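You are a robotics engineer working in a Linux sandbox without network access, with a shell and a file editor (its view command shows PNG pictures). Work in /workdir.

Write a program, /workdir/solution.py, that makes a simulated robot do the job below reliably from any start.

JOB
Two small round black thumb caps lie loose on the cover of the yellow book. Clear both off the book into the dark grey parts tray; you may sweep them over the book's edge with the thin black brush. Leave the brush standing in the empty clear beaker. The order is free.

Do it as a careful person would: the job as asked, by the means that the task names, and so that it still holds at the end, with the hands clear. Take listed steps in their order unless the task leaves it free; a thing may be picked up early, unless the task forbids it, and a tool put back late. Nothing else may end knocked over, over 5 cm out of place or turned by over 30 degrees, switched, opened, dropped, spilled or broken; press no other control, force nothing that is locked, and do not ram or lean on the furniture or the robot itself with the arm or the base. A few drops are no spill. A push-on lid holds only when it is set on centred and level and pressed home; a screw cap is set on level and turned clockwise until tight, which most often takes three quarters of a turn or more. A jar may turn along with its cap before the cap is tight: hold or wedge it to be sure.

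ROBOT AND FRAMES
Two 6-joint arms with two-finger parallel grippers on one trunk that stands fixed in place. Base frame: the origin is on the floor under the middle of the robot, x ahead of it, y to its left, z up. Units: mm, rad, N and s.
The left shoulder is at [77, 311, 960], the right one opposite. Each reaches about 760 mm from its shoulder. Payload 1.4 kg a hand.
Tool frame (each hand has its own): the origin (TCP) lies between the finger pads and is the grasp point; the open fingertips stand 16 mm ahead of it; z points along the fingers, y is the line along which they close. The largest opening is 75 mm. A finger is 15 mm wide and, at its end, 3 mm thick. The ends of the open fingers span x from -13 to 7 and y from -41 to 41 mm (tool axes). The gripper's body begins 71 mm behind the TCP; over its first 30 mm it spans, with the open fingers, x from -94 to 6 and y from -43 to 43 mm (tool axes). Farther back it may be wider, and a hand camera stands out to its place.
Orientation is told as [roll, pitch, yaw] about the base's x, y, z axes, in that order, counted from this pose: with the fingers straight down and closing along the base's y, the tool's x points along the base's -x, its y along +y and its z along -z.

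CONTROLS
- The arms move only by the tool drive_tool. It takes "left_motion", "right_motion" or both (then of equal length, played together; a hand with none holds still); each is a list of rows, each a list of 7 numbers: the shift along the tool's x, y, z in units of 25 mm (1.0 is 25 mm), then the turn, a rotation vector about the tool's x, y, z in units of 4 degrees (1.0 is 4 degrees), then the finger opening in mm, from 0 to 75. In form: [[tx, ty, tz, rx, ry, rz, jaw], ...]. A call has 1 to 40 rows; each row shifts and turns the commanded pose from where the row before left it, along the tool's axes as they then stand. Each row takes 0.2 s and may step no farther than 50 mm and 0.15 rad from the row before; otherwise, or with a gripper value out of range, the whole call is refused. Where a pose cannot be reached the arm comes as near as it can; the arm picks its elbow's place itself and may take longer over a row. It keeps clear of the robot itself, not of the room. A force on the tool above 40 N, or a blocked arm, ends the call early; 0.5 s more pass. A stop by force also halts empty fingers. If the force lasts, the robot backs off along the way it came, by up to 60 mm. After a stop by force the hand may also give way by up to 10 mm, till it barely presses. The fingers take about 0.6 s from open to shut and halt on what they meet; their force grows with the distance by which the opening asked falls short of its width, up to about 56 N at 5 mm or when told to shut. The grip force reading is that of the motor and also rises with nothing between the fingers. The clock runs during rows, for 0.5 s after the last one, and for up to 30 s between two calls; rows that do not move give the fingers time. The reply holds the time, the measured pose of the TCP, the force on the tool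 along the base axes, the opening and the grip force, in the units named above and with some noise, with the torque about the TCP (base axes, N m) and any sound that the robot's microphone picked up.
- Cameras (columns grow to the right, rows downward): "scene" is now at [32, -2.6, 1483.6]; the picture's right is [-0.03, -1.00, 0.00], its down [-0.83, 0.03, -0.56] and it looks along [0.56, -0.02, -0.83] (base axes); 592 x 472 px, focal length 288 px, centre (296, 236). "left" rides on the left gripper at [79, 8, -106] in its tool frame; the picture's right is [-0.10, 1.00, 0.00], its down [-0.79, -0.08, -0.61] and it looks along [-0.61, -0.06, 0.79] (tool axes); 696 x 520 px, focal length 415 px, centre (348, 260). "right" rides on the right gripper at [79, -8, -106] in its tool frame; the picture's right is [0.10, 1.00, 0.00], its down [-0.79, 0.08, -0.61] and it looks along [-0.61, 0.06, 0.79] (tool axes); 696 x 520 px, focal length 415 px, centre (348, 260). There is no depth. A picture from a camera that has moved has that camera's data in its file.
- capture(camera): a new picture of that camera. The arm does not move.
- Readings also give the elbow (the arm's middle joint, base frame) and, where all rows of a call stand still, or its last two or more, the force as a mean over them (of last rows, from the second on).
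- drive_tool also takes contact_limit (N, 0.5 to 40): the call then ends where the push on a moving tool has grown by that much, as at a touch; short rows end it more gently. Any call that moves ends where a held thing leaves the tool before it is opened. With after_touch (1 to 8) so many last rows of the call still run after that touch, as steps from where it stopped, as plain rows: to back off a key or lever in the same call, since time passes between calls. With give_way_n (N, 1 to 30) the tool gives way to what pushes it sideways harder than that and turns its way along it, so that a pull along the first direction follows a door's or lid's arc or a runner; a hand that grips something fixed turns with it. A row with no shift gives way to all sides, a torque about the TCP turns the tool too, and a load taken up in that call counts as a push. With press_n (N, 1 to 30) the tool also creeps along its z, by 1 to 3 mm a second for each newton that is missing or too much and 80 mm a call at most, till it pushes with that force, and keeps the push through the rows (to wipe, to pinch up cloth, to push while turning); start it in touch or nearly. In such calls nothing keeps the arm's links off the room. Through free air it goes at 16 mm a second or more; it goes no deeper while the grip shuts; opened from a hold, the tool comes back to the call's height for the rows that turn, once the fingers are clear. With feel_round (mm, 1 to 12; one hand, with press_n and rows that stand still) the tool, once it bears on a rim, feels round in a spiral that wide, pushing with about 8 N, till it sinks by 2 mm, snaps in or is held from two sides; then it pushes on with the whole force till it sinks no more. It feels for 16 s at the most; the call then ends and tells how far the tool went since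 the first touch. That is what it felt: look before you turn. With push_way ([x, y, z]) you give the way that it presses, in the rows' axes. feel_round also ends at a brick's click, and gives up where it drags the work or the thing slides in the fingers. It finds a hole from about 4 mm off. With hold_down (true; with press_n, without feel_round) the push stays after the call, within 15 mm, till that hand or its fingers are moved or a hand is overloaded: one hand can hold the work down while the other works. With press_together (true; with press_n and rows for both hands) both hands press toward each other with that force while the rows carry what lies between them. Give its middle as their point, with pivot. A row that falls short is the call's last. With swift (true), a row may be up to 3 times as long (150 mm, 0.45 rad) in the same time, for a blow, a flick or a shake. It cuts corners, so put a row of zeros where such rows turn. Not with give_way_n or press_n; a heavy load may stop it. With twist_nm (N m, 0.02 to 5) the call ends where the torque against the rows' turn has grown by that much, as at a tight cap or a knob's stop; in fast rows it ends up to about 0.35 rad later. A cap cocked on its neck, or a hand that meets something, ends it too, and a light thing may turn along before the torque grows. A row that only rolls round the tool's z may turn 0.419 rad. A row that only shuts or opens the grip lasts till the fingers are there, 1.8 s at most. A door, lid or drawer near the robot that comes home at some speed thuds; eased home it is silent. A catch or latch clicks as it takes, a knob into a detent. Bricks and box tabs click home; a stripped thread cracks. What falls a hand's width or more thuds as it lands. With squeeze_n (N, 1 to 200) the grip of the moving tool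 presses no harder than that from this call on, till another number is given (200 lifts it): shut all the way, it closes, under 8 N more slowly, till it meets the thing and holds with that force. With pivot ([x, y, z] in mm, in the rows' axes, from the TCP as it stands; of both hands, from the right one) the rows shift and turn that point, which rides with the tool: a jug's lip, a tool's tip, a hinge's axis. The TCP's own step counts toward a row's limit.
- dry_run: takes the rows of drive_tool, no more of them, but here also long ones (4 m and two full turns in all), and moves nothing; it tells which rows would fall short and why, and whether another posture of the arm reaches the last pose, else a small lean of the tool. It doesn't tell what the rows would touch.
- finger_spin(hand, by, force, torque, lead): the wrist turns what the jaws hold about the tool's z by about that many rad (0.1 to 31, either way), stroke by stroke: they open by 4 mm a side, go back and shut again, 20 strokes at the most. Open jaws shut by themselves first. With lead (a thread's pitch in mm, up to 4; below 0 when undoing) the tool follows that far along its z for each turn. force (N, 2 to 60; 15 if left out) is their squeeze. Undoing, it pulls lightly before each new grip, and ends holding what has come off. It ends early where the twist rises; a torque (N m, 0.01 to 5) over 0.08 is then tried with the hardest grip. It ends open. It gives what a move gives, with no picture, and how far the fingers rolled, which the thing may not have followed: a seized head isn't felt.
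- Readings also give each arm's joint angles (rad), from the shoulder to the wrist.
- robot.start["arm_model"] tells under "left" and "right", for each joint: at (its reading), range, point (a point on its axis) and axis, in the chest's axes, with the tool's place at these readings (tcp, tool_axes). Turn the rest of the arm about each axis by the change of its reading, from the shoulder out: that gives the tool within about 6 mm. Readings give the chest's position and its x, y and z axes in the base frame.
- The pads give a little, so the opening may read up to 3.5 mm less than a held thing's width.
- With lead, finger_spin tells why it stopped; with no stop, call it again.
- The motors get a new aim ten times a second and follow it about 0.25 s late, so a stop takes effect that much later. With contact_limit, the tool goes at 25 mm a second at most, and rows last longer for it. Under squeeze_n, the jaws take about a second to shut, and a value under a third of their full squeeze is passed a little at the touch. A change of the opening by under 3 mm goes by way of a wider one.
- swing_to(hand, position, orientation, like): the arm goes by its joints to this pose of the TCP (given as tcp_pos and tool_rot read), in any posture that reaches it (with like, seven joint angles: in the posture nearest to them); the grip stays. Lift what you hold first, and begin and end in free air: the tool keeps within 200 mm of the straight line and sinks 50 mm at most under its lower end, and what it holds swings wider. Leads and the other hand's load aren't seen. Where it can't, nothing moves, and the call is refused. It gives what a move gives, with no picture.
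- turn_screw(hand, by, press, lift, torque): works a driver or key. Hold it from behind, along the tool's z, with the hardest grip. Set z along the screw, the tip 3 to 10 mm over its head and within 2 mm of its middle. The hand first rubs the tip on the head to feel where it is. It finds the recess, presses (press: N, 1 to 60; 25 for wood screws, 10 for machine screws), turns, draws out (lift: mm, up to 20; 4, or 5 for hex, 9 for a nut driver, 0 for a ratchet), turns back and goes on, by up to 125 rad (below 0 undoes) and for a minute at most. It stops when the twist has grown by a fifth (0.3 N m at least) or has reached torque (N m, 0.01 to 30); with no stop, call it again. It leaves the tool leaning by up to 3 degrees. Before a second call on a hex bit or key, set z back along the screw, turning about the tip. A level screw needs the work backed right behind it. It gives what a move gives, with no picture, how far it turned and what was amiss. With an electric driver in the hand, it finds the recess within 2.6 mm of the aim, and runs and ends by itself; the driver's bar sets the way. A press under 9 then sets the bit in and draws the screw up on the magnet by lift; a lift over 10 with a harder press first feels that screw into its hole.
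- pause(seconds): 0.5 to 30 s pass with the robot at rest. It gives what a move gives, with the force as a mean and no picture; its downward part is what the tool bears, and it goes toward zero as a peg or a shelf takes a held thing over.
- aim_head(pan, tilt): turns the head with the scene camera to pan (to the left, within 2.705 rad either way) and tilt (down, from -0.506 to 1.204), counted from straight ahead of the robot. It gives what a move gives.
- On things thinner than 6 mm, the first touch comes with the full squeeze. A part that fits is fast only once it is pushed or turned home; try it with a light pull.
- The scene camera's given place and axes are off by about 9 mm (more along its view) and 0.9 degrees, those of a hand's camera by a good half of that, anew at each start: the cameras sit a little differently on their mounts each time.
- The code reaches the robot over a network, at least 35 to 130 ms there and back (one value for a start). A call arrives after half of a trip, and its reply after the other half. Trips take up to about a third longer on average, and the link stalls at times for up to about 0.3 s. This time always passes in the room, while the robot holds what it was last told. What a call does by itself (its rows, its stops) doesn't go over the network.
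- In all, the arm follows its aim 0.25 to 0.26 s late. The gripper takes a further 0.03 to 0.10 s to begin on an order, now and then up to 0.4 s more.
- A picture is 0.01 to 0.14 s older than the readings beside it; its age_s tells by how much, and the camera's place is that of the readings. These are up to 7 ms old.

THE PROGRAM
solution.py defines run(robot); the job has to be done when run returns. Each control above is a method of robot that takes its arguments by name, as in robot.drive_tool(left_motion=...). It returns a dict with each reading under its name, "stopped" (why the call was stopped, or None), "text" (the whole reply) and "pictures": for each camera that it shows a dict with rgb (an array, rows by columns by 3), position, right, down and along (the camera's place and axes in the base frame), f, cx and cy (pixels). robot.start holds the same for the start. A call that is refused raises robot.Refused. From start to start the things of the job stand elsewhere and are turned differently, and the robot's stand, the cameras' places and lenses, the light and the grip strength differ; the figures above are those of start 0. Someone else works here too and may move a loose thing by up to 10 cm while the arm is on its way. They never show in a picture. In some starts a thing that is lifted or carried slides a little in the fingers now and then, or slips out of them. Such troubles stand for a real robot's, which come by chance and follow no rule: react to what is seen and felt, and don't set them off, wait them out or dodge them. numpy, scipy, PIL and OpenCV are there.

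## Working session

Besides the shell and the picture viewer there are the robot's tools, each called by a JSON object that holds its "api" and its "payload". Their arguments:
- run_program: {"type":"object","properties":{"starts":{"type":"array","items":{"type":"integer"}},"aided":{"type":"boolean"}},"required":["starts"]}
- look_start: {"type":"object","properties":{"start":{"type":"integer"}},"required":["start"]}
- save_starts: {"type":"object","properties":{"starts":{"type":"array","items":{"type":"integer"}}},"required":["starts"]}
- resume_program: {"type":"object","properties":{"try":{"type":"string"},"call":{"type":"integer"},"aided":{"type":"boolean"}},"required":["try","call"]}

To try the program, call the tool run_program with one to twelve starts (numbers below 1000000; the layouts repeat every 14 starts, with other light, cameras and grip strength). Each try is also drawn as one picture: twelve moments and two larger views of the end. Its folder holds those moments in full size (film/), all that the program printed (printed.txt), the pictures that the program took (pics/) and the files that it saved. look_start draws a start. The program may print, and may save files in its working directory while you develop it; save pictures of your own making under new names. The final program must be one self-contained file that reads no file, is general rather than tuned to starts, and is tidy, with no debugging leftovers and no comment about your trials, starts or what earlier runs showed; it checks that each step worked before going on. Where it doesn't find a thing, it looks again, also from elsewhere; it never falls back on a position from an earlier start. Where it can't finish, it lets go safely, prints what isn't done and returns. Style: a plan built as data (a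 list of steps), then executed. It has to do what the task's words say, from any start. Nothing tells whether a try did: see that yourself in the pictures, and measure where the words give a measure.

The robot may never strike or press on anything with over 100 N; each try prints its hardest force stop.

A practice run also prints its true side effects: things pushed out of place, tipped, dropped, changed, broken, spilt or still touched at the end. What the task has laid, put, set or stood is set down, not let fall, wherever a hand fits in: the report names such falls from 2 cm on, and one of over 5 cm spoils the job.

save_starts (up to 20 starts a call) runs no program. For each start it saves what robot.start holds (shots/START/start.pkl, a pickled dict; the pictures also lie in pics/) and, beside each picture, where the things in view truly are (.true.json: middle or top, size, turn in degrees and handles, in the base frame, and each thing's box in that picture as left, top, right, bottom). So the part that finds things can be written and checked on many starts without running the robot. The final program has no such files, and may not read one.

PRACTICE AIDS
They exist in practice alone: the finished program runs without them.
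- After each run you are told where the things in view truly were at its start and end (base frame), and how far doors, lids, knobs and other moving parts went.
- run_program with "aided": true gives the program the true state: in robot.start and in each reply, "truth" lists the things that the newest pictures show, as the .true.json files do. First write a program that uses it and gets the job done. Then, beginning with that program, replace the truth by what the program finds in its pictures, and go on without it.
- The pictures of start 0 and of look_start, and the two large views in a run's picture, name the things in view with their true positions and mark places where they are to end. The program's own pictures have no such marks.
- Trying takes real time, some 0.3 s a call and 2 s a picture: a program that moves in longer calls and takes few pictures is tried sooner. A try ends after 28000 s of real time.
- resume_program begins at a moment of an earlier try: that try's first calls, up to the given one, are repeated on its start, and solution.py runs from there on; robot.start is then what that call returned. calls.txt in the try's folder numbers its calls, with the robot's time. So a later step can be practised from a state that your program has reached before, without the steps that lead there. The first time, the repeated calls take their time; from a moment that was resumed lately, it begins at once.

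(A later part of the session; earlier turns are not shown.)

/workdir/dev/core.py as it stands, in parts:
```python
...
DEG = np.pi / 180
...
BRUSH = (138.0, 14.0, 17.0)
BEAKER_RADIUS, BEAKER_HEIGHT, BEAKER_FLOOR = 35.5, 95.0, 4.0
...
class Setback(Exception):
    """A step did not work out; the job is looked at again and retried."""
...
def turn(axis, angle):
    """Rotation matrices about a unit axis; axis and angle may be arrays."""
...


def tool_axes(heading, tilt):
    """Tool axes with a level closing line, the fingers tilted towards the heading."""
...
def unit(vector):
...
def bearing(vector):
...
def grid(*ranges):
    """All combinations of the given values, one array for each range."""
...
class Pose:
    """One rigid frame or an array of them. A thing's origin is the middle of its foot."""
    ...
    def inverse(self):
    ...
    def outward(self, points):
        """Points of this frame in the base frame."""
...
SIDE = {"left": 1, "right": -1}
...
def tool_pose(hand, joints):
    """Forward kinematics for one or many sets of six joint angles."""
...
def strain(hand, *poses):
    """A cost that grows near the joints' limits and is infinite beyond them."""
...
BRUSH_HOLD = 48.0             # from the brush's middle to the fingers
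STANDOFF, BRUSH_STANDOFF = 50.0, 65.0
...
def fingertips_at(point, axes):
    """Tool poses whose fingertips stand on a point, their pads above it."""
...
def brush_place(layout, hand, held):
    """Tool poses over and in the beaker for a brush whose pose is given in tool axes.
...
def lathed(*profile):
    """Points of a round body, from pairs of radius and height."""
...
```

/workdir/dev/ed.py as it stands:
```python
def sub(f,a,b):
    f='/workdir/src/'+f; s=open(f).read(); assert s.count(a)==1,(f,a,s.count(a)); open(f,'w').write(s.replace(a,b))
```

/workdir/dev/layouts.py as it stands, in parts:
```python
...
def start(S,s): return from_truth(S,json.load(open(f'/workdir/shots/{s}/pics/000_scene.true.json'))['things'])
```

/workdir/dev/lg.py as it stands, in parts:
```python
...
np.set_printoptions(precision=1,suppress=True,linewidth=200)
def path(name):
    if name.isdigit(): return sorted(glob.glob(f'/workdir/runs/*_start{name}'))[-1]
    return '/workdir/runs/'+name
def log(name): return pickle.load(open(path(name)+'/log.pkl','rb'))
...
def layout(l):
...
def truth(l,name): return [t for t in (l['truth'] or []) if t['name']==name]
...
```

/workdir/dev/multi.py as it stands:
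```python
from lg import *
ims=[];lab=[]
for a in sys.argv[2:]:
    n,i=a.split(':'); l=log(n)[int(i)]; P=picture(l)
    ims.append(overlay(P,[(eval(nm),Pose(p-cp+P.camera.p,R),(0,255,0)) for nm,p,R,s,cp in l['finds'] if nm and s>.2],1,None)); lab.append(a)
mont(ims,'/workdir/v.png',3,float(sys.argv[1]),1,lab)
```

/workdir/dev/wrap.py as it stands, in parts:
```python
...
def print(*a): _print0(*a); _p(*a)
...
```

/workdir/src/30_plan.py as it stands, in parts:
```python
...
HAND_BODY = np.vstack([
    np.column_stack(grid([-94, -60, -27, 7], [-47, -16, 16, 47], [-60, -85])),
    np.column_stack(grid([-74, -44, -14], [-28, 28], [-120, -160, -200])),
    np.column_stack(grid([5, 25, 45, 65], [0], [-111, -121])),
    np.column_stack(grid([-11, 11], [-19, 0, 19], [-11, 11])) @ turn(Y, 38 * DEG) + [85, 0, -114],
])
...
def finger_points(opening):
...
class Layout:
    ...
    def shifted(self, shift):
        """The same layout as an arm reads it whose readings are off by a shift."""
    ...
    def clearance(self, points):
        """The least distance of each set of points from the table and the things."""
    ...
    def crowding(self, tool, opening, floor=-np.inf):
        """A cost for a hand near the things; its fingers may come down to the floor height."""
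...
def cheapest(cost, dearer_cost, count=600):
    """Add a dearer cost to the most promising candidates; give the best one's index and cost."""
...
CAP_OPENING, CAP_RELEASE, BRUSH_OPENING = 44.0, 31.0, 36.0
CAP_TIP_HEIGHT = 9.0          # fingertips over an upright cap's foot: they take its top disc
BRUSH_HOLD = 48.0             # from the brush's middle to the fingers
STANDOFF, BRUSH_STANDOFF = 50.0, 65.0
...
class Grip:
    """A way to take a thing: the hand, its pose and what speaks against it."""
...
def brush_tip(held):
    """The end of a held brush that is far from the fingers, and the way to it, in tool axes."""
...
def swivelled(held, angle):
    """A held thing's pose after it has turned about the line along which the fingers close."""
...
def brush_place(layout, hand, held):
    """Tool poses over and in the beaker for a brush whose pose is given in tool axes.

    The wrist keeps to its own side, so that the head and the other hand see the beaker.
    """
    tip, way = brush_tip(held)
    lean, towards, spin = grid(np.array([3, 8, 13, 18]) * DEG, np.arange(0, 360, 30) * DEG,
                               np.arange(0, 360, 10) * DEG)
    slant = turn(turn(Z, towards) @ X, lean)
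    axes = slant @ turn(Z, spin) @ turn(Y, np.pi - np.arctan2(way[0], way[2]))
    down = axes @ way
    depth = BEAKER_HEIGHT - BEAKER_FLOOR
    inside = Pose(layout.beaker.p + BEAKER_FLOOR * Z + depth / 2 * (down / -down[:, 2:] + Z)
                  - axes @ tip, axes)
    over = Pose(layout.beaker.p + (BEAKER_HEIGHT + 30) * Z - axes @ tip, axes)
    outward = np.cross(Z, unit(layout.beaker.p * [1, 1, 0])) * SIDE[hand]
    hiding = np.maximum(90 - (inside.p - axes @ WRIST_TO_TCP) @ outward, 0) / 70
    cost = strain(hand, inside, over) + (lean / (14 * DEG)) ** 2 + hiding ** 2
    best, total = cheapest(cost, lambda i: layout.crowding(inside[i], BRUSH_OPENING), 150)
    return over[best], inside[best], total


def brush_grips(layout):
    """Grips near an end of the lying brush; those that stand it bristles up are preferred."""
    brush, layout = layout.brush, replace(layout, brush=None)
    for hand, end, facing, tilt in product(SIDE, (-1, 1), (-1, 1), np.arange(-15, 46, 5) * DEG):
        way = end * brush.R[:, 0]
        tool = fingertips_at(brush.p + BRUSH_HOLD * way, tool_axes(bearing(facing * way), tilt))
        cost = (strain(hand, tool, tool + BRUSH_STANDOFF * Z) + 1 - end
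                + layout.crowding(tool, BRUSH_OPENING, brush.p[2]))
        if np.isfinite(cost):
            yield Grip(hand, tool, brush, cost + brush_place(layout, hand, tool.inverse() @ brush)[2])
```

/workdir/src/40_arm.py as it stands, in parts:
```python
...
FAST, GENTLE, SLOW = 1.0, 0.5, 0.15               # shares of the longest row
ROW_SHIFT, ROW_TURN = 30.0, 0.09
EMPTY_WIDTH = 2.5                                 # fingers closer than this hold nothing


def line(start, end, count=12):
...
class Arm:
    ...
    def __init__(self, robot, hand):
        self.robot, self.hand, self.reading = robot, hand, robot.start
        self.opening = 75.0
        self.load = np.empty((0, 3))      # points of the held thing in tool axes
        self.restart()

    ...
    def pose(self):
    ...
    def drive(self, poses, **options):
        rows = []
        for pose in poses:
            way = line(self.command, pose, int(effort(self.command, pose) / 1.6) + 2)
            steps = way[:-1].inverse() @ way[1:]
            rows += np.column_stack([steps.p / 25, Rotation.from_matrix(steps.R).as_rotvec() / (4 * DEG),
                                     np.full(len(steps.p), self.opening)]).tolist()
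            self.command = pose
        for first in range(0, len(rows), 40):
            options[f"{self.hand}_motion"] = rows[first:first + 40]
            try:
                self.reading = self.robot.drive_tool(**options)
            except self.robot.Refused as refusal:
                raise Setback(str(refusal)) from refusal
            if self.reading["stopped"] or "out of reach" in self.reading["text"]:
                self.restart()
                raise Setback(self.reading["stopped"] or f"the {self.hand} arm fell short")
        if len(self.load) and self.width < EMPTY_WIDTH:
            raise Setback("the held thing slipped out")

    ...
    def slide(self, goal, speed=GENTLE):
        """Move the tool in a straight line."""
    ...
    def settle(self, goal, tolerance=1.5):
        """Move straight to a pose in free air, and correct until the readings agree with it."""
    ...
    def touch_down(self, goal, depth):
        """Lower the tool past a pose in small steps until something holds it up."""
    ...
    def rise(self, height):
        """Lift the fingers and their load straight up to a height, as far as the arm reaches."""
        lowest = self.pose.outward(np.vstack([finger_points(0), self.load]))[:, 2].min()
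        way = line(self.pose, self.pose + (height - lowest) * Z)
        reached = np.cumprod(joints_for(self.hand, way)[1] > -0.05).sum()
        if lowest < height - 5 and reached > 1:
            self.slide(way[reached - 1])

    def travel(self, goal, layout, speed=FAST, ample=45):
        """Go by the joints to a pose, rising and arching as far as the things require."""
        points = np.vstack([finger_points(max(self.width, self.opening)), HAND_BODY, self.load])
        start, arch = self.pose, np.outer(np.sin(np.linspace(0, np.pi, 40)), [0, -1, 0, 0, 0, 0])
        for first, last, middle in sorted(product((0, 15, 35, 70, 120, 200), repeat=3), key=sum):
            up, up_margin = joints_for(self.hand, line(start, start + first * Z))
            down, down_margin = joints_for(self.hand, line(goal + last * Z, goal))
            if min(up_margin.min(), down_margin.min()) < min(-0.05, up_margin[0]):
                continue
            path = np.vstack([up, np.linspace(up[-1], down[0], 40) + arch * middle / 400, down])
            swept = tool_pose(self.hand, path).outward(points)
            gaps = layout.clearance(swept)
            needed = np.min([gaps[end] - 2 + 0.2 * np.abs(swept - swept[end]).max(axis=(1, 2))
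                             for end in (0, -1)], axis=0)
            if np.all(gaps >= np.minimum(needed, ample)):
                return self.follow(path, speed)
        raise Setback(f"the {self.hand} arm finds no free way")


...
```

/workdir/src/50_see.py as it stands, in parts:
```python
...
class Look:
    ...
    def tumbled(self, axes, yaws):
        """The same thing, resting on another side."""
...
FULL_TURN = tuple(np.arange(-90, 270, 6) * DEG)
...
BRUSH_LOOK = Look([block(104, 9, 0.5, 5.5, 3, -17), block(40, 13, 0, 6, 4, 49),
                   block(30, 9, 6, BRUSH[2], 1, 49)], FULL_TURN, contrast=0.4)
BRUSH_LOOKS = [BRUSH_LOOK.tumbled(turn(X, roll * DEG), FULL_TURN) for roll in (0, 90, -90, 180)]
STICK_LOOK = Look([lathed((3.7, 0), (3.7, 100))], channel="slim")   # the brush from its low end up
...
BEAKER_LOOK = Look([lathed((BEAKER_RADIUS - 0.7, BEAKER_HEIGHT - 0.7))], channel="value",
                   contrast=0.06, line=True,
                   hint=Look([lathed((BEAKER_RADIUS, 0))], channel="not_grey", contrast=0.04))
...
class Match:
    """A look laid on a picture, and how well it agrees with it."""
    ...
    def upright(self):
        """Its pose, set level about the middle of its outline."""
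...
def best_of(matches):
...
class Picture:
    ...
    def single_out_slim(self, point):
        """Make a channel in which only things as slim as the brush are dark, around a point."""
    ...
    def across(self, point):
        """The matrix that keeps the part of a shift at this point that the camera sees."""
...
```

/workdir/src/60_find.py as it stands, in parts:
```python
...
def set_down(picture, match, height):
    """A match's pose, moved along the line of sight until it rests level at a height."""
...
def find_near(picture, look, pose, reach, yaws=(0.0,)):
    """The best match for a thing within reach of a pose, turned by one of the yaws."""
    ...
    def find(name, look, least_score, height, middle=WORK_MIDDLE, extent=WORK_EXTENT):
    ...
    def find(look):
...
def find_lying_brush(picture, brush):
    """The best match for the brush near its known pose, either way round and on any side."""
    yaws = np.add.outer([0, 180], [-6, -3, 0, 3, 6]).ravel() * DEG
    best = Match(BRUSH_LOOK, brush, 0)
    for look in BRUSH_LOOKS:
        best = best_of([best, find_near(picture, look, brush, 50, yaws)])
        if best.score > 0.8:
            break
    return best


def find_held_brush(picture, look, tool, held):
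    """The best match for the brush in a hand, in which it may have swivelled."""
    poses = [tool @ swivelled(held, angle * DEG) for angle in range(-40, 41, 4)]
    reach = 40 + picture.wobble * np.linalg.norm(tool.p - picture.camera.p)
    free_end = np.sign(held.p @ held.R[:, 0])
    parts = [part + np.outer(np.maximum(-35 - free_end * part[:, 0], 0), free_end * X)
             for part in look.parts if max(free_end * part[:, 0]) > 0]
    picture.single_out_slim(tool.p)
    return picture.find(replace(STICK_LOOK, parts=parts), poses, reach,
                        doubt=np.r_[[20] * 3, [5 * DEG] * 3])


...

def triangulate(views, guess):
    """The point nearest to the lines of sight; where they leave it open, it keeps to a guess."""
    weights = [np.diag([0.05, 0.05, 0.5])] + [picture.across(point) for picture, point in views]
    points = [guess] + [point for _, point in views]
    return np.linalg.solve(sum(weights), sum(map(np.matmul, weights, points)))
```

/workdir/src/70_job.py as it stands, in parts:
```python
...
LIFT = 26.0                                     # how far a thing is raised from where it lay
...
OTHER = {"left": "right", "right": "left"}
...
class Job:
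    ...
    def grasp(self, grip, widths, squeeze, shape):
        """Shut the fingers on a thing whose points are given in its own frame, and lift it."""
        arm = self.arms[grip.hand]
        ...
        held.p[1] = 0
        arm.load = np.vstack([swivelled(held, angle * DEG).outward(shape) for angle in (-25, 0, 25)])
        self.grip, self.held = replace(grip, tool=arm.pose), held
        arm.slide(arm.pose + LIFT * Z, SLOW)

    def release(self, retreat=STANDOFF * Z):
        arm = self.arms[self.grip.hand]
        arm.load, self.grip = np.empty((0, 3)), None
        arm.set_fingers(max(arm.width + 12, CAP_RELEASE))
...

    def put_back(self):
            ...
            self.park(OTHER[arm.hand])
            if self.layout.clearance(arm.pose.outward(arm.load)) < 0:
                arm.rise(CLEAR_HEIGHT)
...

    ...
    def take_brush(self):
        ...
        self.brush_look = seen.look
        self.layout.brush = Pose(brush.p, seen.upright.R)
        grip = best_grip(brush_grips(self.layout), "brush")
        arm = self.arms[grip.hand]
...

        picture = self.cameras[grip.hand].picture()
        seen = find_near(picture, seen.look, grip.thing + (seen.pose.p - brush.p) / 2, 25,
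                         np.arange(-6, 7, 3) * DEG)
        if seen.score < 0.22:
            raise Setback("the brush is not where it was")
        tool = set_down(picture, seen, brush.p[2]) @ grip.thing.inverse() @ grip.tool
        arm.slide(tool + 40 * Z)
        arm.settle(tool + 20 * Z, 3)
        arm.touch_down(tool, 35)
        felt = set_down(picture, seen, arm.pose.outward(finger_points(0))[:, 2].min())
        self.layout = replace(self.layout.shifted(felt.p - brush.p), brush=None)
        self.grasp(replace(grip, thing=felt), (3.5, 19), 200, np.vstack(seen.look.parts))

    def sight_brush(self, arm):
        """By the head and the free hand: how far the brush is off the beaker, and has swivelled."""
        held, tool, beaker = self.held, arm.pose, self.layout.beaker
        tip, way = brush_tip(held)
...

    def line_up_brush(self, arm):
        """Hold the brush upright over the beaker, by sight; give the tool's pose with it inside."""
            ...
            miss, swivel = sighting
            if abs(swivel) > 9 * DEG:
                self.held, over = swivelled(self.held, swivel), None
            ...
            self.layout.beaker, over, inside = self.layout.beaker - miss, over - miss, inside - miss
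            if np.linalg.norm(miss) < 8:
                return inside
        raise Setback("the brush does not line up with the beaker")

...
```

View /workdir/v.png

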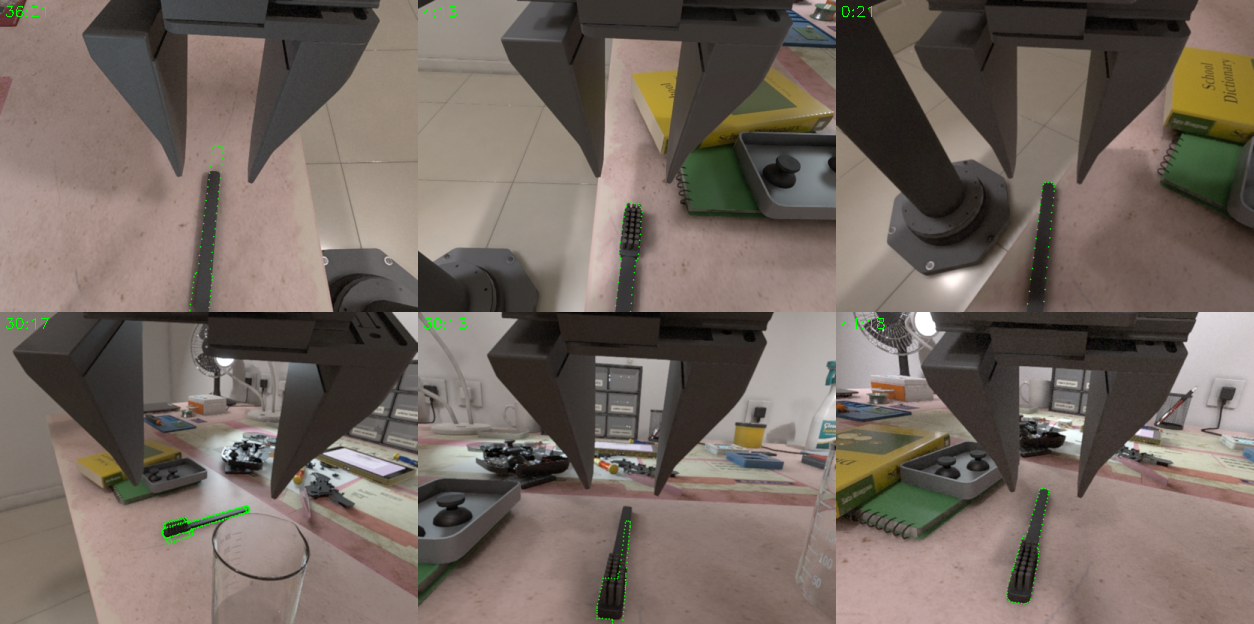

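```bash
cd /workdir && ./py - <<'E'
from ed import sub
# --- finders
sub('60_find.py','''    best = Match(BRUSH_LOOK, brush, 0)
    for look in BRUSH_LOOKS:
        best = best_of([best, find_near(picture, look, brush, 50, yaws)])
        if best.score > 0.8:
            break
    return best
''','''    match = find_near(picture, BRUSH_LOOK, brush, 50, yaws)
    if match.score < 0.8:
        rolled = best_of(find_near(picture, look, brush, 50, yaws) for look in ROLLED_BRUSH_LOOKS)
        match = best_of([match, replace(rolled, score=0.93 * rolled.score)])
    return match


def brush_end(look, end, length):
    """The look of only so much of the brush, from its head's end (1) or its handle's (-1)."""
    limit = BRUSH[0] / 2 - length
    return replace(look, parts=[part + np.outer(np.maximum(limit - end * part[:, 0], 0), end * X)
                                for part in look.parts if max(end * part[:, 0]) > limit + 10])


def find_brush_under_hand(picture, look, brush, held):
    """The best match for the brush from just over it, where its far end may be out of view."""
    if brush_tip(held)[1][0] > 0:
        look = brush_end(look, -np.sign(held.p @ held.R[:, 0]), 65)
    return find_near(picture, look, brush, 25, np.arange(-6, 7, 3) * DEG)
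''')
sub('60_find.py','''    free_end = np.sign(held.p @ held.R[:, 0])
    parts = [part + np.outer(np.maximum(-35 - free_end * part[:, 0], 0), free_end * X)
             for part in look.parts if max(free_end * part[:, 0]) > 0]
    picture.single_out_slim(tool.p)
    return picture.find(replace(STICK_LOOK, parts=parts), poses, reach,
                        doubt=np.r_[[20] * 3, [5 * DEG] * 3])''','''    look = brush_end(replace(STICK_LOOK, parts=look.parts), np.sign(held.p @ held.R[:, 0]), 104)
    picture.single_out_slim(tool.p)
    return picture.find(look, poses, reach, doubt=np.r_[[20] * 3, [5 * DEG] * 3])''')
sub('60_find.py','''    """The best match for the brush in a hand, in which it may have swivelled."""''','''    """The best match for the free part of a held brush, which may have swivelled."""''')
sub('60_find.py','''def triangulate(views, guess):
    """The point nearest to the lines of sight; where they leave it open, it keeps to a guess."""
    weights = [np.diag([0.05, 0.05, 0.5])] + [picture.across(point) for picture, point in views]
    points = [guess] + [point for _, point in views]
    return np.linalg.solve(sum(weights), sum(map(np.matmul, weights, points)))
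''','''def find_brush_miss(pictures, look, tool, held, beaker):
    """How far a held brush's tip is off its aim at the beaker, and how far it has swivelled."""
    tip, way = brush_tip(held)
    swing = tool.R @ np.cross(Y, way)
    shifts = list(np.diag([0.17, 0.17, 0.28, 0])[:3])     # what no picture shows stays as it is
    swivels = [(0.3, 0)]
    for picture in pictures:
        brush = find_held_brush(picture, look, tool, held)
        seen = brush.pose @ held.inverse() @ Pose(tip)
        drift = seen.p - (tool @ Pose(tip)).p
        rim = find_near(picture, BEAKER_LOOK, beaker + picture.across(seen.p) @ drift, 50)
        if brush.score > 0.53 and rim.score > 0.34:
            miss = drift - picture.across(rim.pose.p + BEAKER_HEIGHT * Z) @ (rim.upright.p - beaker.p)
            sight = unit(seen.p - picture.camera.p)
            aside = unit(np.cross(sight, seen.R @ way))
            shifts += [np.r_[axis, axis @ miss] for axis in (aside, 0.5 * np.cross(sight, aside))]
            swivels.append((aside @ swing, -aside @ tool.R @ way))
    if len(swivels) == 1:
        return None
    return least_squares(np.array(shifts)), least_squares(np.array(swivels)).item()


def least_squares(equations):
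    """The best solution of linear equations, each a row with its right side last."""
    return np.linalg.pinv(equations[:, :-1]) @ equations[:, -1]
''')
sub('50_see.py','''BRUSH_LOOKS = [BRUSH_LOOK.tumbled(turn(X, roll * DEG), FULL_TURN) for roll in (0, 90, -90, 180)]''',
'''ROLLED_BRUSH_LOOKS = [BRUSH_LOOK.tumbled(turn(X, roll * DEG), FULL_TURN) for roll in (90, -90, 180)]''')
# --- planner
sub('30_plan.py','BRUSH_HOLD = 48.0 ','BRUSH_HOLD = 52.0 ')
sub('30_plan.py','''    lean, towards, spin = grid(np.array([3, 8, 13, 18]) * DEG, np.arange(0, 360, 30) * DEG,
                               np.arange(0, 360, 10) * DEG)
''','''    lean, towards, spin, drop = grid(np.array([3, 8, 13, 18]) * DEG, np.arange(0, 360, 30) * DEG,
                                     np.arange(0, 360, 10) * DEG, [3, 6, 9, 12])
''')
sub('30_plan.py','''    inside = Pose(layout.beaker.p + BEAKER_FLOOR * Z + depth / 2 * (down / -down[:, 2:] + Z)
                  - axes @ tip, axes)
''','''    inside = Pose(layout.beaker.p + np.outer(BEAKER_FLOOR + drop, Z) - axes @ tip
                  + depth / 2 * (down / -down[:, 2:] + Z), axes)
''')
sub('30_plan.py','''    best, total = cheapest(cost, lambda i: layout.crowding(inside[i], BRUSH_OPENING), 150)
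''','''    best, total = cheapest(cost, lambda i: layout.crowding(inside[i], CAP_RELEASE)
                           + ((drop[i] - 3) / 7) ** 2)
''')
# --- arm
sub('40_arm.py','''        self.load = np.empty((0, 3))      # points of the held thing in tool axes
''','''        self.load = NO_LOAD
''')
sub('40_arm.py','''EMPTY_WIDTH = 2.5                                 # fingers closer than this hold nothing
''','''EMPTY_WIDTH = 2.5                                 # fingers closer than this hold nothing
NO_LOAD = np.empty((1, 0, 3))     # a load: its points in tool axes, for each way it may hang
''')
sub('40_arm.py','if len(self.load) and self.width','if self.load.size and self.width')
sub('40_arm.py','np.vstack([finger_points(0), self.load])','np.vstack([finger_points(0), *self.load])')
sub('40_arm.py','''    def travel(self, goal''','''    def lift_off(self, height, layout):
        """Raise the load a little, and away from what stands close by it."""
        shifts = np.column_stack(grid([-18, 0, 18], [-18, 0, 18], [height]))
        gaps = layout.clearance((self.pose + shifts).outward(self.load[0]))
        merit = np.minimum(gaps, 18) - np.linalg.norm(shifts, axis=1) / 3
        self.slide(self.pose + shifts[np.argmax(merit)], SLOW)

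    def travel(self, goal''')
sub('40_arm.py','''        points = np.vstack([finger_points(max(self.width, self.opening)), HAND_BODY, self.load])
''','''        fingers = finger_points(max(self.width, self.opening))
        points = np.array([np.vstack([fingers, HAND_BODY, load]) for load in self.load])
''')
sub('40_arm.py','''            swept = tool_pose(self.hand, path).outward(points)
            gaps = layout.clearance(swept)
            needed = np.min([gaps[end] - 2 + 0.2 * np.abs(swept - swept[end]).max(axis=(1, 2))
                             for end in (0, -1)], axis=0)
''','''            swept = tool_pose(self.hand, path)[:, None].outward(points)
            gaps, level = layout.clearance(swept), swept[..., :2]
            needed = np.min([gaps[end] - 2 + 0.2 * np.abs(level - level[end]).max(axis=(2, 3))
                             for end in (0, -1)], axis=0)
''')
# --- job
sub('70_job.py','''        arm.load = np.vstack([swivelled(held, angle * DEG).outward(shape) for angle in (-25, 0, 25)])
        self.grip, self.held = replace(grip, tool=arm.pose), held
        arm.slide(arm.pose + LIFT * Z, SLOW)
''','''        arm.load = np.array([swivelled(held, angle * DEG).outward(shape) for angle in (0, -25, 25)])
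        self.grip, self.held = replace(grip, tool=arm.pose), held
        arm.lift_off(LIFT, self.layout)
''')
sub('70_job.py','arm.load, self.grip = np.empty((0, 3)), None','arm.load, self.grip = NO_LOAD, None')
sub('70_job.py','arm.pose.outward(arm.load)) < 0','arm.pose.outward(arm.load[0])) < 0')
sub('70_job.py','''        self.layout.brush = Pose(brush.p, seen.upright.R)
''','''        self.layout = replace(self.layout, brush=Pose(brush.p, seen.upright.R), beaker_filled=False)
''')
sub('70_job.py','''        picture = self.cameras[grip.hand].picture()
        seen = find_near(picture, seen.look, grip.thing + (seen.pose.p - brush.p) / 2, 25,
                         np.arange(-6, 7, 3) * DEG)
        if seen.score < 0.22:
            raise Setback("the brush is not where it was")
        tool = set_down(picture, seen, brush.p[2]) @ grip.thing.inverse() @ grip.tool
        arm.slide(tool + 40 * Z)
        arm.settle(tool + 20 * Z, 3)
        arm.touch_down(tool, 35)
        felt = set_down(picture, seen, arm.pose.outward(finger_points(0))[:, 2].min())
        self.layout = replace(self.layout.shifted(felt.p - brush.p), brush=None)
        self.grasp(replace(grip, thing=felt), (3.5, 19), 200, np.vstack(seen.look.parts))
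''','''        picture, held = self.cameras[grip.hand].picture(), grip.tool.inverse() @ grip.thing
        seen = find_brush_under_hand(picture, seen.look, grip.thing + (seen.pose.p - brush.p) / 2, held)
        if seen.score < 0.35:
            raise Setback("the brush is not where it was")
        felt = set_down(picture, seen, brush.p[2])
        arm.slide(felt @ held.inverse() + 40 * Z)
        for height in (20, 10):
            arm.settle(felt @ held.inverse() + height * Z, 3)
            arm.touch_down(felt @ held.inverse(), 35)
            felt = set_down(picture, seen, arm.pose.outward(finger_points(0))[:, 2].min())
            if np.linalg.norm((felt @ held.inverse()).p - arm.pose.p) < 7:
                break
        self.layout = replace(self.layout.shifted(felt.p - brush.p), brush=None)
        self.grasp(replace(grip, thing=felt), (3.5, 19), 200, np.vstack(self.brush_look.parts))
''')
s=open('/workdir/src/70_job.py').read()
a=s.index('        held, tool, beaker = self.held, arm.pose'); b=s.index('    def line_up_brush')
s=s[:a]+'''        pictures = [self.cameras[camera].picture() for camera in ("scene", OTHER[arm.hand])]
        return find_brush_miss(pictures, self.brush_look, arm.pose, self.held, self.layout.beaker)

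'''+s[b:]
open('/workdir/src/70_job.py','w').write(s)
sub('70_job.py','''            if abs(swivel) > 9 * DEG:''','''            if abs(swivel) > 10 * DEG:''')
sub('70_job.py','''            if np.linalg.norm(miss) < 8:
                return inside
''','''            if not np.isfinite(strain(arm.hand, over, inside)):
                over = None
            elif np.linalg.norm(miss) < 8:
                return inside
''')
E
./mkdev; cat > dev/t_miss.py <<'E'
from zoom import *
import glob
from multiprocessing import Pool
def one(a):
    n,i=a; L=log(n); l=L[i]; h,t,c=l['grip']; held=Pose(*t).inverse()@Pose(*c); tool=Pose(*l['arms'][h][:2]); B=layout(l).beaker
    r=find_brush_miss([picture(L[i]),picture(L[i+1])],BRUSH_LOOK,tool,held,B)
    r1=find_brush_miss([picture(L[i+1])],BRUSH_LOOK,tool,held,B)
    tb=truth(l,'antistatic brush')[0]; tg=truth(l,'beaker') or truth(L[i+1],'beaker')
    w=tool@held; true=np.array(tb['centre'])-(w.p+8*w.R[:,2])-(np.array(tg[0]['top'])-[0,0,4]-B.p) if tg else np.nan
    return f"{n[9:]}:{i} true {true} seen {r and r[0]} {r and round(r[1]/DEG)} side only {r1 and r1[0]} {r1 and round(r1[1]/DEG)}"
if __name__=='__main__':
    np.set_printoptions(precision=0)
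    jobs=[(os.path.basename(d),i) for pat in sys.argv[1:] for d in sorted(glob.glob('/workdir/runs/'+pat)) for i,l in enumerate(log(os.path.basename(d))) if l['tag']=='sight_brush' and l['cam']=='scene']
    print(*Pool(2).map(one,jobs),sep='\n')
E
./py dev/t_miss.py '013*' '014*' | sed 's/\. */ /g; s/  */ /g'; ./py dev/t_bg.py 33:21 35:20 | cut -c1-140
```

```text
0:22 true [-0 3 -6 ] seen [-3 3 -4 ] 1 side only [-3 3 -4 ] 1
0:24 true [ 2 -1 -2 ] seen [ 1 -1 1 ] 1 side only [ 1 -1 1 ] 1
11:19 true [-8 -3 13 ] seen [-5 -2 10 ] -2 side only [ 0 -8 8 ] -4
11:21 true [-6 1 4 ] seen [-3 1 4 ] -3 side only [ 1 -3 3 ] -4
11:23 true [-4 1 2 ] seen [3 3 0 ] -4 side only [3 3 0 ] -4
4:19 true [-15 -2 11 ] seen [-12 -2 9 ] 0 side only [ -5 -11 4 ] 1
4:21 true [-7 -1 2 ] seen [-5 0 2 ] 0 side only [-2 -3 1 ] 1
4:23 true [-3 1 0 ] seen [-6 4 -0 ] 0 side only [-5 2 -2 ] 1
9:20 true [ -6 0 -12 ] seen [-6 3 -8 ] 3 side only [-6 4 -8 ] 4
9:22 true [ 2 -6 -7 ] seen [ 2 -3 -3 ] 3 side only [-1 2 -2 ] 3
9:24 true [ 2 -7 -4 ] seen [ 5 -4 0 ] 3 side only [ 4 -2 3 ] 3
30:19 true [-23 5 -20 ] seen [-28 4 -15 ] -3 side only [-28 4 -15 ] -3
30:21 true [ 4 -7 -11 ] seen [-5 -5 -7 ] -2 side only [-9 0 -5 ] -3
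30:27 true [5 4 5 ] seen [-1 3 4 ] -3 side only [ 2 -1 2 ] -3
30:29 true [3 6 4 ] seen [-0 6 1 ] -2 side only [ 1 4 -1 ] -3
33:27 true [2 7 6 ] seen [10 6 -1 ] -3 side only [10 6 -1 ] -3
33:41 true [ 6 2 -4 ] seen [ 6 1 -5 ] 4 side only [ 2 6 -3 ] 6
33:43 true [ 3 1 -0 ] seen [-5 2 3 ] 4 side only [-4 -2 -1 ] 6
35:22 true [14 -2 -2 ] seen [ 7 4 -1 ] -7 side only [ 7 4 -1 ] -7
35:24 true [ 7 -8 -1 ] seen [-4 -1 -0 ] -7 side only [-4 -1 -0 ] -7
35:26 true [ 6 -11 -1 ] seen [-6 -3 1 ] -7 side only [-6 -3 1 ] -7
36:33 true [-14 3 -0 ] seen [-15 3 -3 ] -1 side only [-14 -1 -4 ] -3
36:35 true [0 0 2 ] seen [-1 0 1 ] -1 side only [-1 -1 0 ] -3
36:37 true [ 2 -0 3 ] seen [-0 -0 3 ] -1 side only [ 1 -3 2 ] -3
38:26 true [ 2 4 -1 ] seen [ 3 3 -1 ] 1 side only [ 3 3 -1 ] 1
38:28 true [-0 1 0 ] seen [ 2 0 -1 ] 1 side only [ 2 1 -0 ] 1
40:26 true [-6 3 0 ] seen [ 0 8 -1 ] -6 side only [ 2 5 -2 ] -6
40:28 true [-7 -3 2 ] seen [-1 2 2 ] -6 side only [ 2 -1 1 ] -7
41:19 true [11 22 10 ] seen [ 6 17 7 ] -4 side only [14 6 3 ] -5
41:21 true [1 8 6 ] seen [-1 4 7 ] -4 side only [ 1 -2 2 ] -5
41:23 true [2 7 2 ] seen [3 2 7 ] -4 side only [-2 3 -2 ] -5
43:28 true [ -1 10 -12 ] seen [ -2 9 -10 ] -3 side only [-3 11 -8 ] -5
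43:30 true [ -8 -11 -5 ] seen [-17 -36 -3 ] -26 side only [-24 -23 4 ] -26
43:32 true [ 1 11 -11 ] seen [-2 14 -8 ] -1 side only [-1 13 -8 ] -4
43:34 true [-10 -16 -3 ] seen [-22 -43 4 ] -31 side only [-27 -32 10 ] -30
43:36 true [ -0 11 -11 ] seen [ -2 12 -11 ] -2 side only [-1 13 -8 ] -4
43:38 true [ 2 -1 -5 ] seen [ 3 -0 -4 ] -2 side only [ 1 3 -2 ] -4
43:40 true [ 2 -2 -1 ] seen [-2 -0 -1 ] -2 side only [-3 0 -1 ] -4
33:21 brush [584.35 -89.74 750.  ] -104.8016638207029 beaker [ 689.78 -246.14  750.  ] False
  2.4 right end1 f-1 t45 strain 0.0 crowd 0.0 place 2.4 (strain 0.7 crowd 0.0) j [-0.18  1.11  0.97  0.57  0.74  1.83]
  2.4 right end1 f-1 t35 strain 0.0 crowd 0.0 place 2.4 (strain 0.8 crowd 0.0) j [-0.16  1.13  0.93  0.58  0.74  1.82]
  3.2 right end1 f-1 t25 strain 0.3 crowd 0.0 place 2.9 (strain 1.2 crowd 0.0) j [-0.19  1.21  0.91  0.47  0.56  1.85]
  3.9 right end1 f1 t-15 strain 3.8 crowd 0.0 place 0.0 (strain 0.0 crowd 0.0) j [-0.05  0.82  1.66 -0.64  1.03 -0.19]
  inf right end-1 f1 t45 strain 0.1 crowd 0.0 place inf (strain inf crowd inf) j [ 0.12  1.63  1.18 -2.03  1.69 -0.05]
35:20 brush [ 500.81 -123.7   750.  ] 38.37142009165701 beaker [639.74 -40.9  750.  ] False
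  3.7 right end1 f1 t25 strain 0.0 crowd 0.1 place 3.6 (strain 0.0 crowd 1.2) j [ 0.23  1.15  1.44 -1.2   0.76  0.13]
  4.3 right end-1 f-1 t35 strain 0.0 crowd 0.0 place 2.3 (strain 0.7 crowd 0.0) j [0.16 1.17 0.89 0.57 0.67 1.81]
  4.7 right end-1 f-1 t25 strain 0.0 crowd 0.0 place 2.7 (strain 1.1 crowd 0.0) j [0.14 1.25 0.85 0.47 0.5  1.85]
  5.4 right end-1 f-1 t45 strain 0.0 crowd 0.0 place 3.3 (strain 1.7 crowd 0.0) j [0.14 1.18 0.85 0.64 0.68 1.81]
  6.5 right end-1 f-1 t15 strain 0.0 crowd 0.0 place 4.5 (strain 2.5 crowd 0.2) j [0.16 1.34 0.66 0.61 0.48 1.86]
  inf right end-1 f-1 t-5 strain 0.2 crowd 0.0 place inf (strain inf crowd inf) j [ 0.33  1.67  0.38 -3.53  1.25 -0.08]
  inf right end-1 f-1 t5 strain 0.0 crowd 0.0 place inf (strain inf crowd 3.5) j [ 0.32  1.62  0.38  2.62  1.24 -0.02]
  inf right end1 f1 t35 strain 0.0 crowd 0.0 place inf (strain 2.6 crowd inf) j [ 0.17  1.67  0.62 -1.42  0.5   0.75]
```

```bash
cd /workdir && ./py dev/tr.py 35 20 28; ./py dev/multi.py .6 35:22 35:23 38:26 38:27 0:22 0:23
```

```text
20 #68 take_brush r <496,-135,758^0> b0.92(502,-129,756)
21 #70 take_brush r <496,-135,758^0> b0.69(491,-141,765)
   width 8.9 right tool [ 472.3 -162.6  769.3] tilt 35 cost 5.0
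22 #81 sight_brus s <636,-67,938^83> b0.43(700,-92,962) G.16(640,-38,754)
23 #82 sight_brus l <635,-67,938^83> b0.71(652,-73,931) G.37(639,-48,745)
   -> (array([ 6.8,  6.4, -1.6]), -4)
24 #84 sight_brus s <626,-74,939^83> b0.34(624,-63,1038) G.23(717,-16,798)
25 #85 sight_brus l <626,-74,939^83> b0.69(644,-83,932) G.38(637,-42,747)
   -> (array([ 0.3,  0.6, -0.2]), -3)
26 #88 sight_brus s <635,-63,832^84> b0.45(695,-64,872) G.17(688,-52,759)
27 #89 sight_brus l <635,-63,832^84> b0.68(649,-66,825) G.39(665,-112,725)
   -> (array([-6. , -6. ,  0.8]), -2)
   [181s #90] release
28 #97 survey s <> G.57(641,-46,743) b.62(718,-74,719) Bk.93 T.81(598,88,749) N.24Traceback (most recent call last):
  File "/workdir/dev/multi.py", line 5, in <module>
    ims.append(overlay(P,[(eval(nm),Pose(p-cp+P.camera.p,R),(0,255,0)) for nm,p,R,s,cp in l['finds'] if nm and s>.2],1,None)); lab.append(a)
                           ~~~~^^^^
  File "<string>", line 1, in <module>
NameError: name 'BRUSH_LOOKS' is not defined. Did you mean: 'BRUSH_LOOK'?
```

View /workdir/v.png

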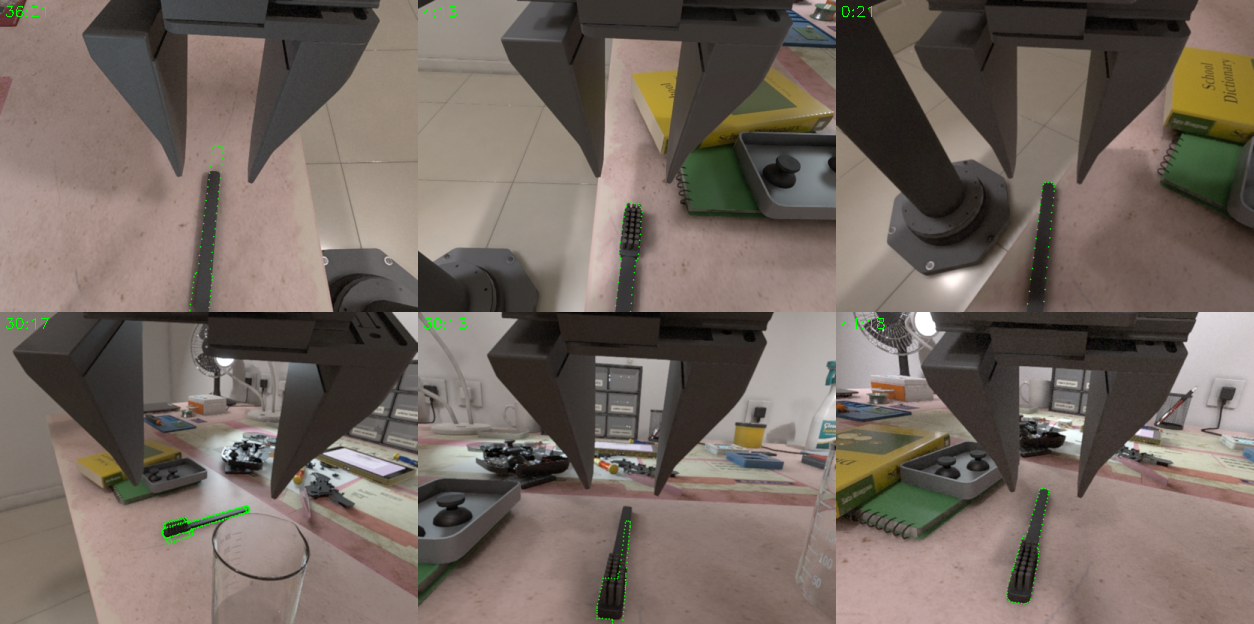

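```bash
cd /workdir && sed -i 's/^def path(name):/BRUSH_LOOKS=[BRUSH_LOOK]+ROLLED_BRUSH_LOOKS; TRAY_LOOKS=[TRAY_LOOK]*2\ndef path(name):/' dev/lg.py && ./py dev/multi.py .55 35:22 35:23 35:27 38:26 0:22 30:19
```

```text
(no output)
```

View /workdir/v.png

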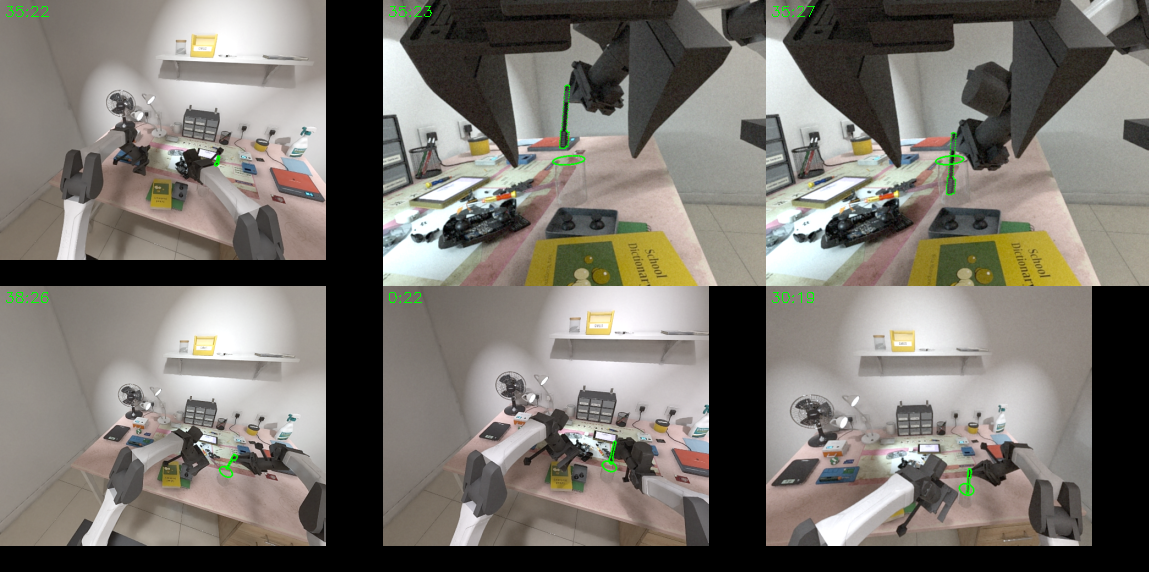

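```bash
cd /workdir && cat dev/layouts.py dev/t_plan.py
```

```text
import json,numpy as np
def from_truth(S,things):
    L=S.Layout()
    for t in things:
        n=t['name']
        if n=='grey parts tray':
            p=np.array([*t['top'][:2],763.]); L.tray=S.Pose(p,S.turn(S.Z,t['yaw']*S.DEG))
            L.book=S.Pose(p+[-46,98,0],S.turn(S.Z,12*S.DEG)); L.notebook=S.Pose(p+[-30,74,-13],S.turn(S.Z,np.pi/2))
        if n=='beaker': L.beaker=S.Pose(np.array([*t['top'][:2],750.]))
        if 'foot_top_z' not in t: continue
        P=S.Pose(np.array([*t['centre'][:2],t['foot_top_z'][0]]),S.turn(S.Z,t['yaw']*S.DEG))
        if n=='thumb cap': L.caps.append(S.Pose(P.p))
        if n=='antistatic brush': L.brush=P
        if n=='lab beaker': L.beaker=S.Pose(P.p+2*P.R[:,0])
    return L
def start(S,s): return from_truth(S,json.load(open(f'/workdir/shots/{s}/pics/000_scene.true.json'))['things'])
from lg import *
import layouts,time
for s in range(14):
    L=layouts.start(S,s); t=time.time(); out=''
    for k in range(2):
        loose=[c for c in L.caps if not L.in_tray(c)]
        if not loose: break
        g=best_grip((g for c in loose for g in cap_grips(L,c)),'cap'); L.caps=[c for c in L.caps if c is not g.thing]
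        foot=g.tool.inward(g.thing.p); tl=np.arccos(-g.tool.R[2,2]); pl,c=cap_place(L,g.hand,foot,tl); L.caps.append(Pose(pl.outward(foot[None])[0]))
        out+=' | %s %.1f tilt %.0f>%.0f at %s'%(g.hand[0],g.cost,tl/DEG,np.arccos(-pl.R[2,2])/DEG,L.tray.inward(L.caps[-1].p)[:2].round())
    g=best_grip(brush_grips(L),'b'); held=g.tool.inverse()@g.thing
    print(s,out,'| brush',g.hand[0],'%.1f'%g.cost,'up' if held.p@held.R[:,0]<0 else 'DOWN','%.1fs'%(time.time()-t))
```

```bash
cd /workdir && ./py - <<'E'
from ed import sub
sub('30_plan.py','@ outward, 0) / 70','@ outward, 0) / 45')
E
./mk; cat > dev/t_feas.py <<'E'
from lg import *
import layouts,time
from multiprocessing import Pool
def one(k):
    r=np.random.default_rng(k); L=layouts.start(S,k%14); mode=k//14%4
    b=L.brush; L.brush=None; L.caps=[]
    if mode==3:
        g=L.beaker; L.beaker=None
        while True:
            a=r.uniform(0,7); n=g+r.uniform(40,100)*np.array([np.cos(a),np.sin(a),0])
            if replace(L,table=0,brush=b).clearance(n.outward(lathed((36,3))))>3 and n.p[0]>460: break
        L.beaker=n
    while True:
        a=r.uniform(0,7); d=r.uniform(0,15) if mode in(0,3) else r.uniform(40,100); yaw=r.uniform(-1,1)*(3,15,180,3)[mode]*DEG
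        n=Pose(b.p+d*np.array([np.cos(a),np.sin(a),0]),b.R@turn(Z,yaw))
        pts=n.outward(np.linspace([-69,0,3],[69,0,3],20))
        if replace(L,table=0).clearance(pts)>(8 if mode<3 else 0) and n.p[0]>440: break
    L.brush=n; t=time.time()
    gs=sorted(brush_grips(L),key=lambda g:g.cost)
    if not gs: return k,mode,np.inf,'none',n.p,bearing(n.R[:,0])/DEG,L.beaker.p,0
    g=gs[0]; held=g.tool.inverse()@g.thing
    return k,mode,g.cost,g.hand[0]+('up' if held.p@held.R[:,0]<0 else 'DOWN'),n.p,round(bearing(n.R[:,0])/DEG),L.beaker.p,round(time.time()-t,1)
if __name__=='__main__':
    R=Pool(2).map(one,range(14*4*3))
    for m in range(4):
        c=[r[2] for r in R if r[1]==m]; print(m,np.percentile(np.minimum(c,99),[50,75,90,100]),np.isinf(c).sum(),'down',sum('DOWN' in r[3] for r in R if r[1]==m),'left',sum(r[3][0]=='l' for r in R if r[1]==m))
    for r in R:
        if r[2]>9: print(*r)
E
time ./py dev/t_feas.py
```

```text
0 [0.6 2.2 3.1 5.2] 0 down 9 left 0
1 [ 0.6  2.   4.  99. ] 3 down 5 left 1
2 [ 2.3  3.7 11.6 99. ] 4 down 16 left 1
3 [1.4 2.7 3.6 5.3] 0 down 7 left 0
14 1 inf lDOWN [ 589.1 -143.7  750. ] -57 [ 709.8 -121.6  750. ] 0.2
28 2 12.019500502642948 rDOWN [ 575.9 -106.4  750. ] -124 [ 709.8 -121.6  750. ] 0.7
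41 2 inf none [ 658.1 -117.1  750. ] 138.92182119924647 [ 612.7 -279.6  750. ] 0
86 2 inf rDOWN [ 651.1 -158.5  750. ] -144 [ 618. -259.  750.] 0.1
96 2 inf none [ 581.1 -386.7  750. ] -98.61341513289875 [ 591.3 -158.1  750. ] 0
126 1 inf none [ 630.4 -111.8  750. ] -76.01616500584838 [ 709.8 -121.6  750. ] 0
137 1 inf rup [ 584.4 -277.4  750. ] -85 [ 682. -248.  750.] 0.1
142 2 inf none [ 716.9 -104.8  750. ] -132.78081568283113 [ 618. -259.  750.] 0
real	1m27.079s
user	2m34.943s
sys	0m11.395s
```

```bash
cd /workdir && cat > dev/t_why.py <<'E'
from lg import *
import layouts
for k,b,yaw in [(14,(589,-144),-57),(41,(658,-117),139),(86,(651,-158),-144),(96,(581,-387),-99),(126,(630,-112),-76),(137,(584,-277),-85),(142,(717,-105),-133)]:
    L=layouts.start(S,k%14); L.caps=[]; L.brush=None; brush=Pose(np.r_[b,750.],turn(Z,yaw*DEG)); print(k)
    for hand,end,facing in product(SIDE,(1,-1),(-1,1)):
        o=''
        for tilt in np.arange(-30,61,5)*DEG:
            way = end * brush.R[:, 0]
            tool = fingertips_at(brush.p + BRUSH_HOLD * way, tool_axes(bearing(facing * way), tilt))
            a,c=strain(hand, tool, tool + BRUSH_STANDOFF * Z), L.crowding(tool, BRUSH_OPENING, 750)
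            o+='.' if np.isinf(a) else 'c' if np.isinf(c) else 'p' if np.isinf(brush_place(L,hand,tool.inverse()@brush)[2]) else 'O'
        if o.strip('.'): print('  ',hand[0],'%2d %2d'%(end,facing),o)
E
./py dev/t_why.py
```

```text
14
   l -1 -1 ..............pppcc
   r  1 -1 p..................
   r  1  1 ...............ppcc
41
   l  1 -1 ................ccc
   r  1 -1 .................cc
86
   r  1 -1 ..........ccccccccc
   r -1  1 ...............cccc
96
126
   l -1 -1 ..................c
137
   r  1 -1 .pppp..............
   r  1  1 .............p.....
142
   r  1 -1 ...............cccc
```

```bash
cd /workdir && ./py - <<'E'
from ed import sub
s=open('/workdir/src/30_plan.py').read()
a=s.index('def brush_grips')
s=s[:a]+'''def brush_grips(layout):
    """Grips near an end of the lying brush; those that stand it bristles up are preferred."""
    brush, layout = layout.brush, replace(layout, brush=None)
    roll = np.arange(-30, 31, 5) * DEG
    for hand, end, facing, tilt in product(SIDE, (-1, 1), (-1, 1), np.arange(-15, 51, 5) * DEG):
        way = end * brush.R[:, 0]
        tool = fingertips_at(brush.p + BRUSH_HOLD * way,
                             turn(way, roll) @ tool_axes(bearing(facing * way), tilt))
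        cost = (strain(hand, tool, tool + BRUSH_STANDOFF * Z) + 1.5 * (1 - end)
                + (roll / (7 * DEG)) ** 2 + layout.crowding(tool, BRUSH_OPENING, brush.p[2]))
        if np.isfinite(cost.min()):
            best = tool[np.argmin(cost)]
            yield Grip(hand, best, brush,
                       cost.min() + brush_place(layout, hand, best.inverse() @ brush)[2])


'''
open('/workdir/src/30_plan.py','w').write(s)
E
./mk; sed -i "s/g.hand\[0\]+('up' if held.p@held.R\[:,0\]<0 else 'DOWN')/g.hand[0]+('up' if held.p@held.R[:,0]<0 else 'DOWN')+' roll%.0f'%(np.arcsin(g.tool.R[2,1])\/DEG)/; s/if r\[2\]>9/if r[2]>6 or r[0]<14/" dev/t_feas.py; time ./py dev/t_feas.py
```

```text
0 [0.6 2.2 3.2 5. ] 0 down 3 left 0
1 [ 0.6  1.9  3.7 10.3] 0 down 3 left 0
2 [ 2.5  3.5  5.9 23.9] 0 down 11 left 1
3 [1.3 2.5 3.7 4.7] 0 down 5 left 0
0 0 0.590132538497655 rup roll5 [ 533.  -119.9  750. ] -66 [ 709.8 -121.6  750. ] 3.7
1 0 0.5534757182341111 rup roll0 [519.1 -95.1 750. ] -159 [ 637.7 -258.   750. ] 2.7
2 0 0.3887632678153798 rup roll0 [ 669.8 -107.7  750. ] 176 [ 618. -259.  750.] 0.8
3 0 3.292017960012722 rup roll0 [ 519.9 -212.   750. ] 142 [ 667.1 -104.   750. ] 2.1
4 0 0.3526012966573392 rup roll0 [ 486.3 -117.6  750. ] 87 [ 665.  -174.4  750. ] 3.3
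5 0 3.184239236879264 rup roll0 [ 607.7 -101.3  750. ] -105 [ 704. -253.  750.] 1.9
6 0 1.6559717511686745 rup roll0 [ 501.8 -137.   750. ] -106 [ 674.4 -256.   750. ] 3.3
7 0 2.235541776731053 rup roll0 [ 491.6 -147.7  750. ] 42 [633.6 -50.1 750. ] 3.6
8 0 3.045918367346939 rDOWN roll0 [ 482.3 -185.8  750. ] 82 [ 576.4 -127.8  750. ] 3.0
9 0 0.6791693889925018 rup roll0 [ 527.2 -100.8  750. ] 168 [ 632.8 -249.   750. ] 2.0
10 0 0.32653061224489793 rup roll0 [ 478.9 -145.8  750. ] 165 [ 595.  -203.1  750. ] 1.9
11 0 0.05454108779670086 rup roll0 [ 534.7 -256.1  750. ] -82 [ 682. -248.  750.] 2.7
12 0 0.22070946587545193 rup roll0 [ 546.4 -295.   750. ] -118 [ 591.3 -158.1  750. ] 1.6
13 0 0.32653061224489793 rup roll0 [590.5 -76.9 750. ] -165 [ 612.7 -279.6  750. ] 1.0
28 2 10.695549766809547 rDOWN roll-5 [ 575.9 -106.4  750. ] -124 [ 709.8 -121.6  750. ] 1.2
32 2 7.278834130811855 rDOWN roll10 [ 530.8 -104.9  750. ] 123 [ 665.  -174.4  750. ] 1.9
86 2 17.875839856725577 rup roll-25 [ 651.1 -158.5  750. ] -144 [ 618. -259.  750.] 0.6
126 1 10.346582039735647 rup roll20 [ 630.4 -111.8  750. ] -76 [ 709.8 -121.6  750. ] 2.1
142 2 23.939440712571265 rup roll-30 [ 716.9 -104.8  750. ] -133 [ 618. -259.  750.] 0.1
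145 2 6.097238490646496 rDOWN roll0 [ 570.7 -143.   750. ] 28 [ 704. -253.  750.] 1.3
real	3m6.101s
user	5m7.552s
sys	0m27.989s
```

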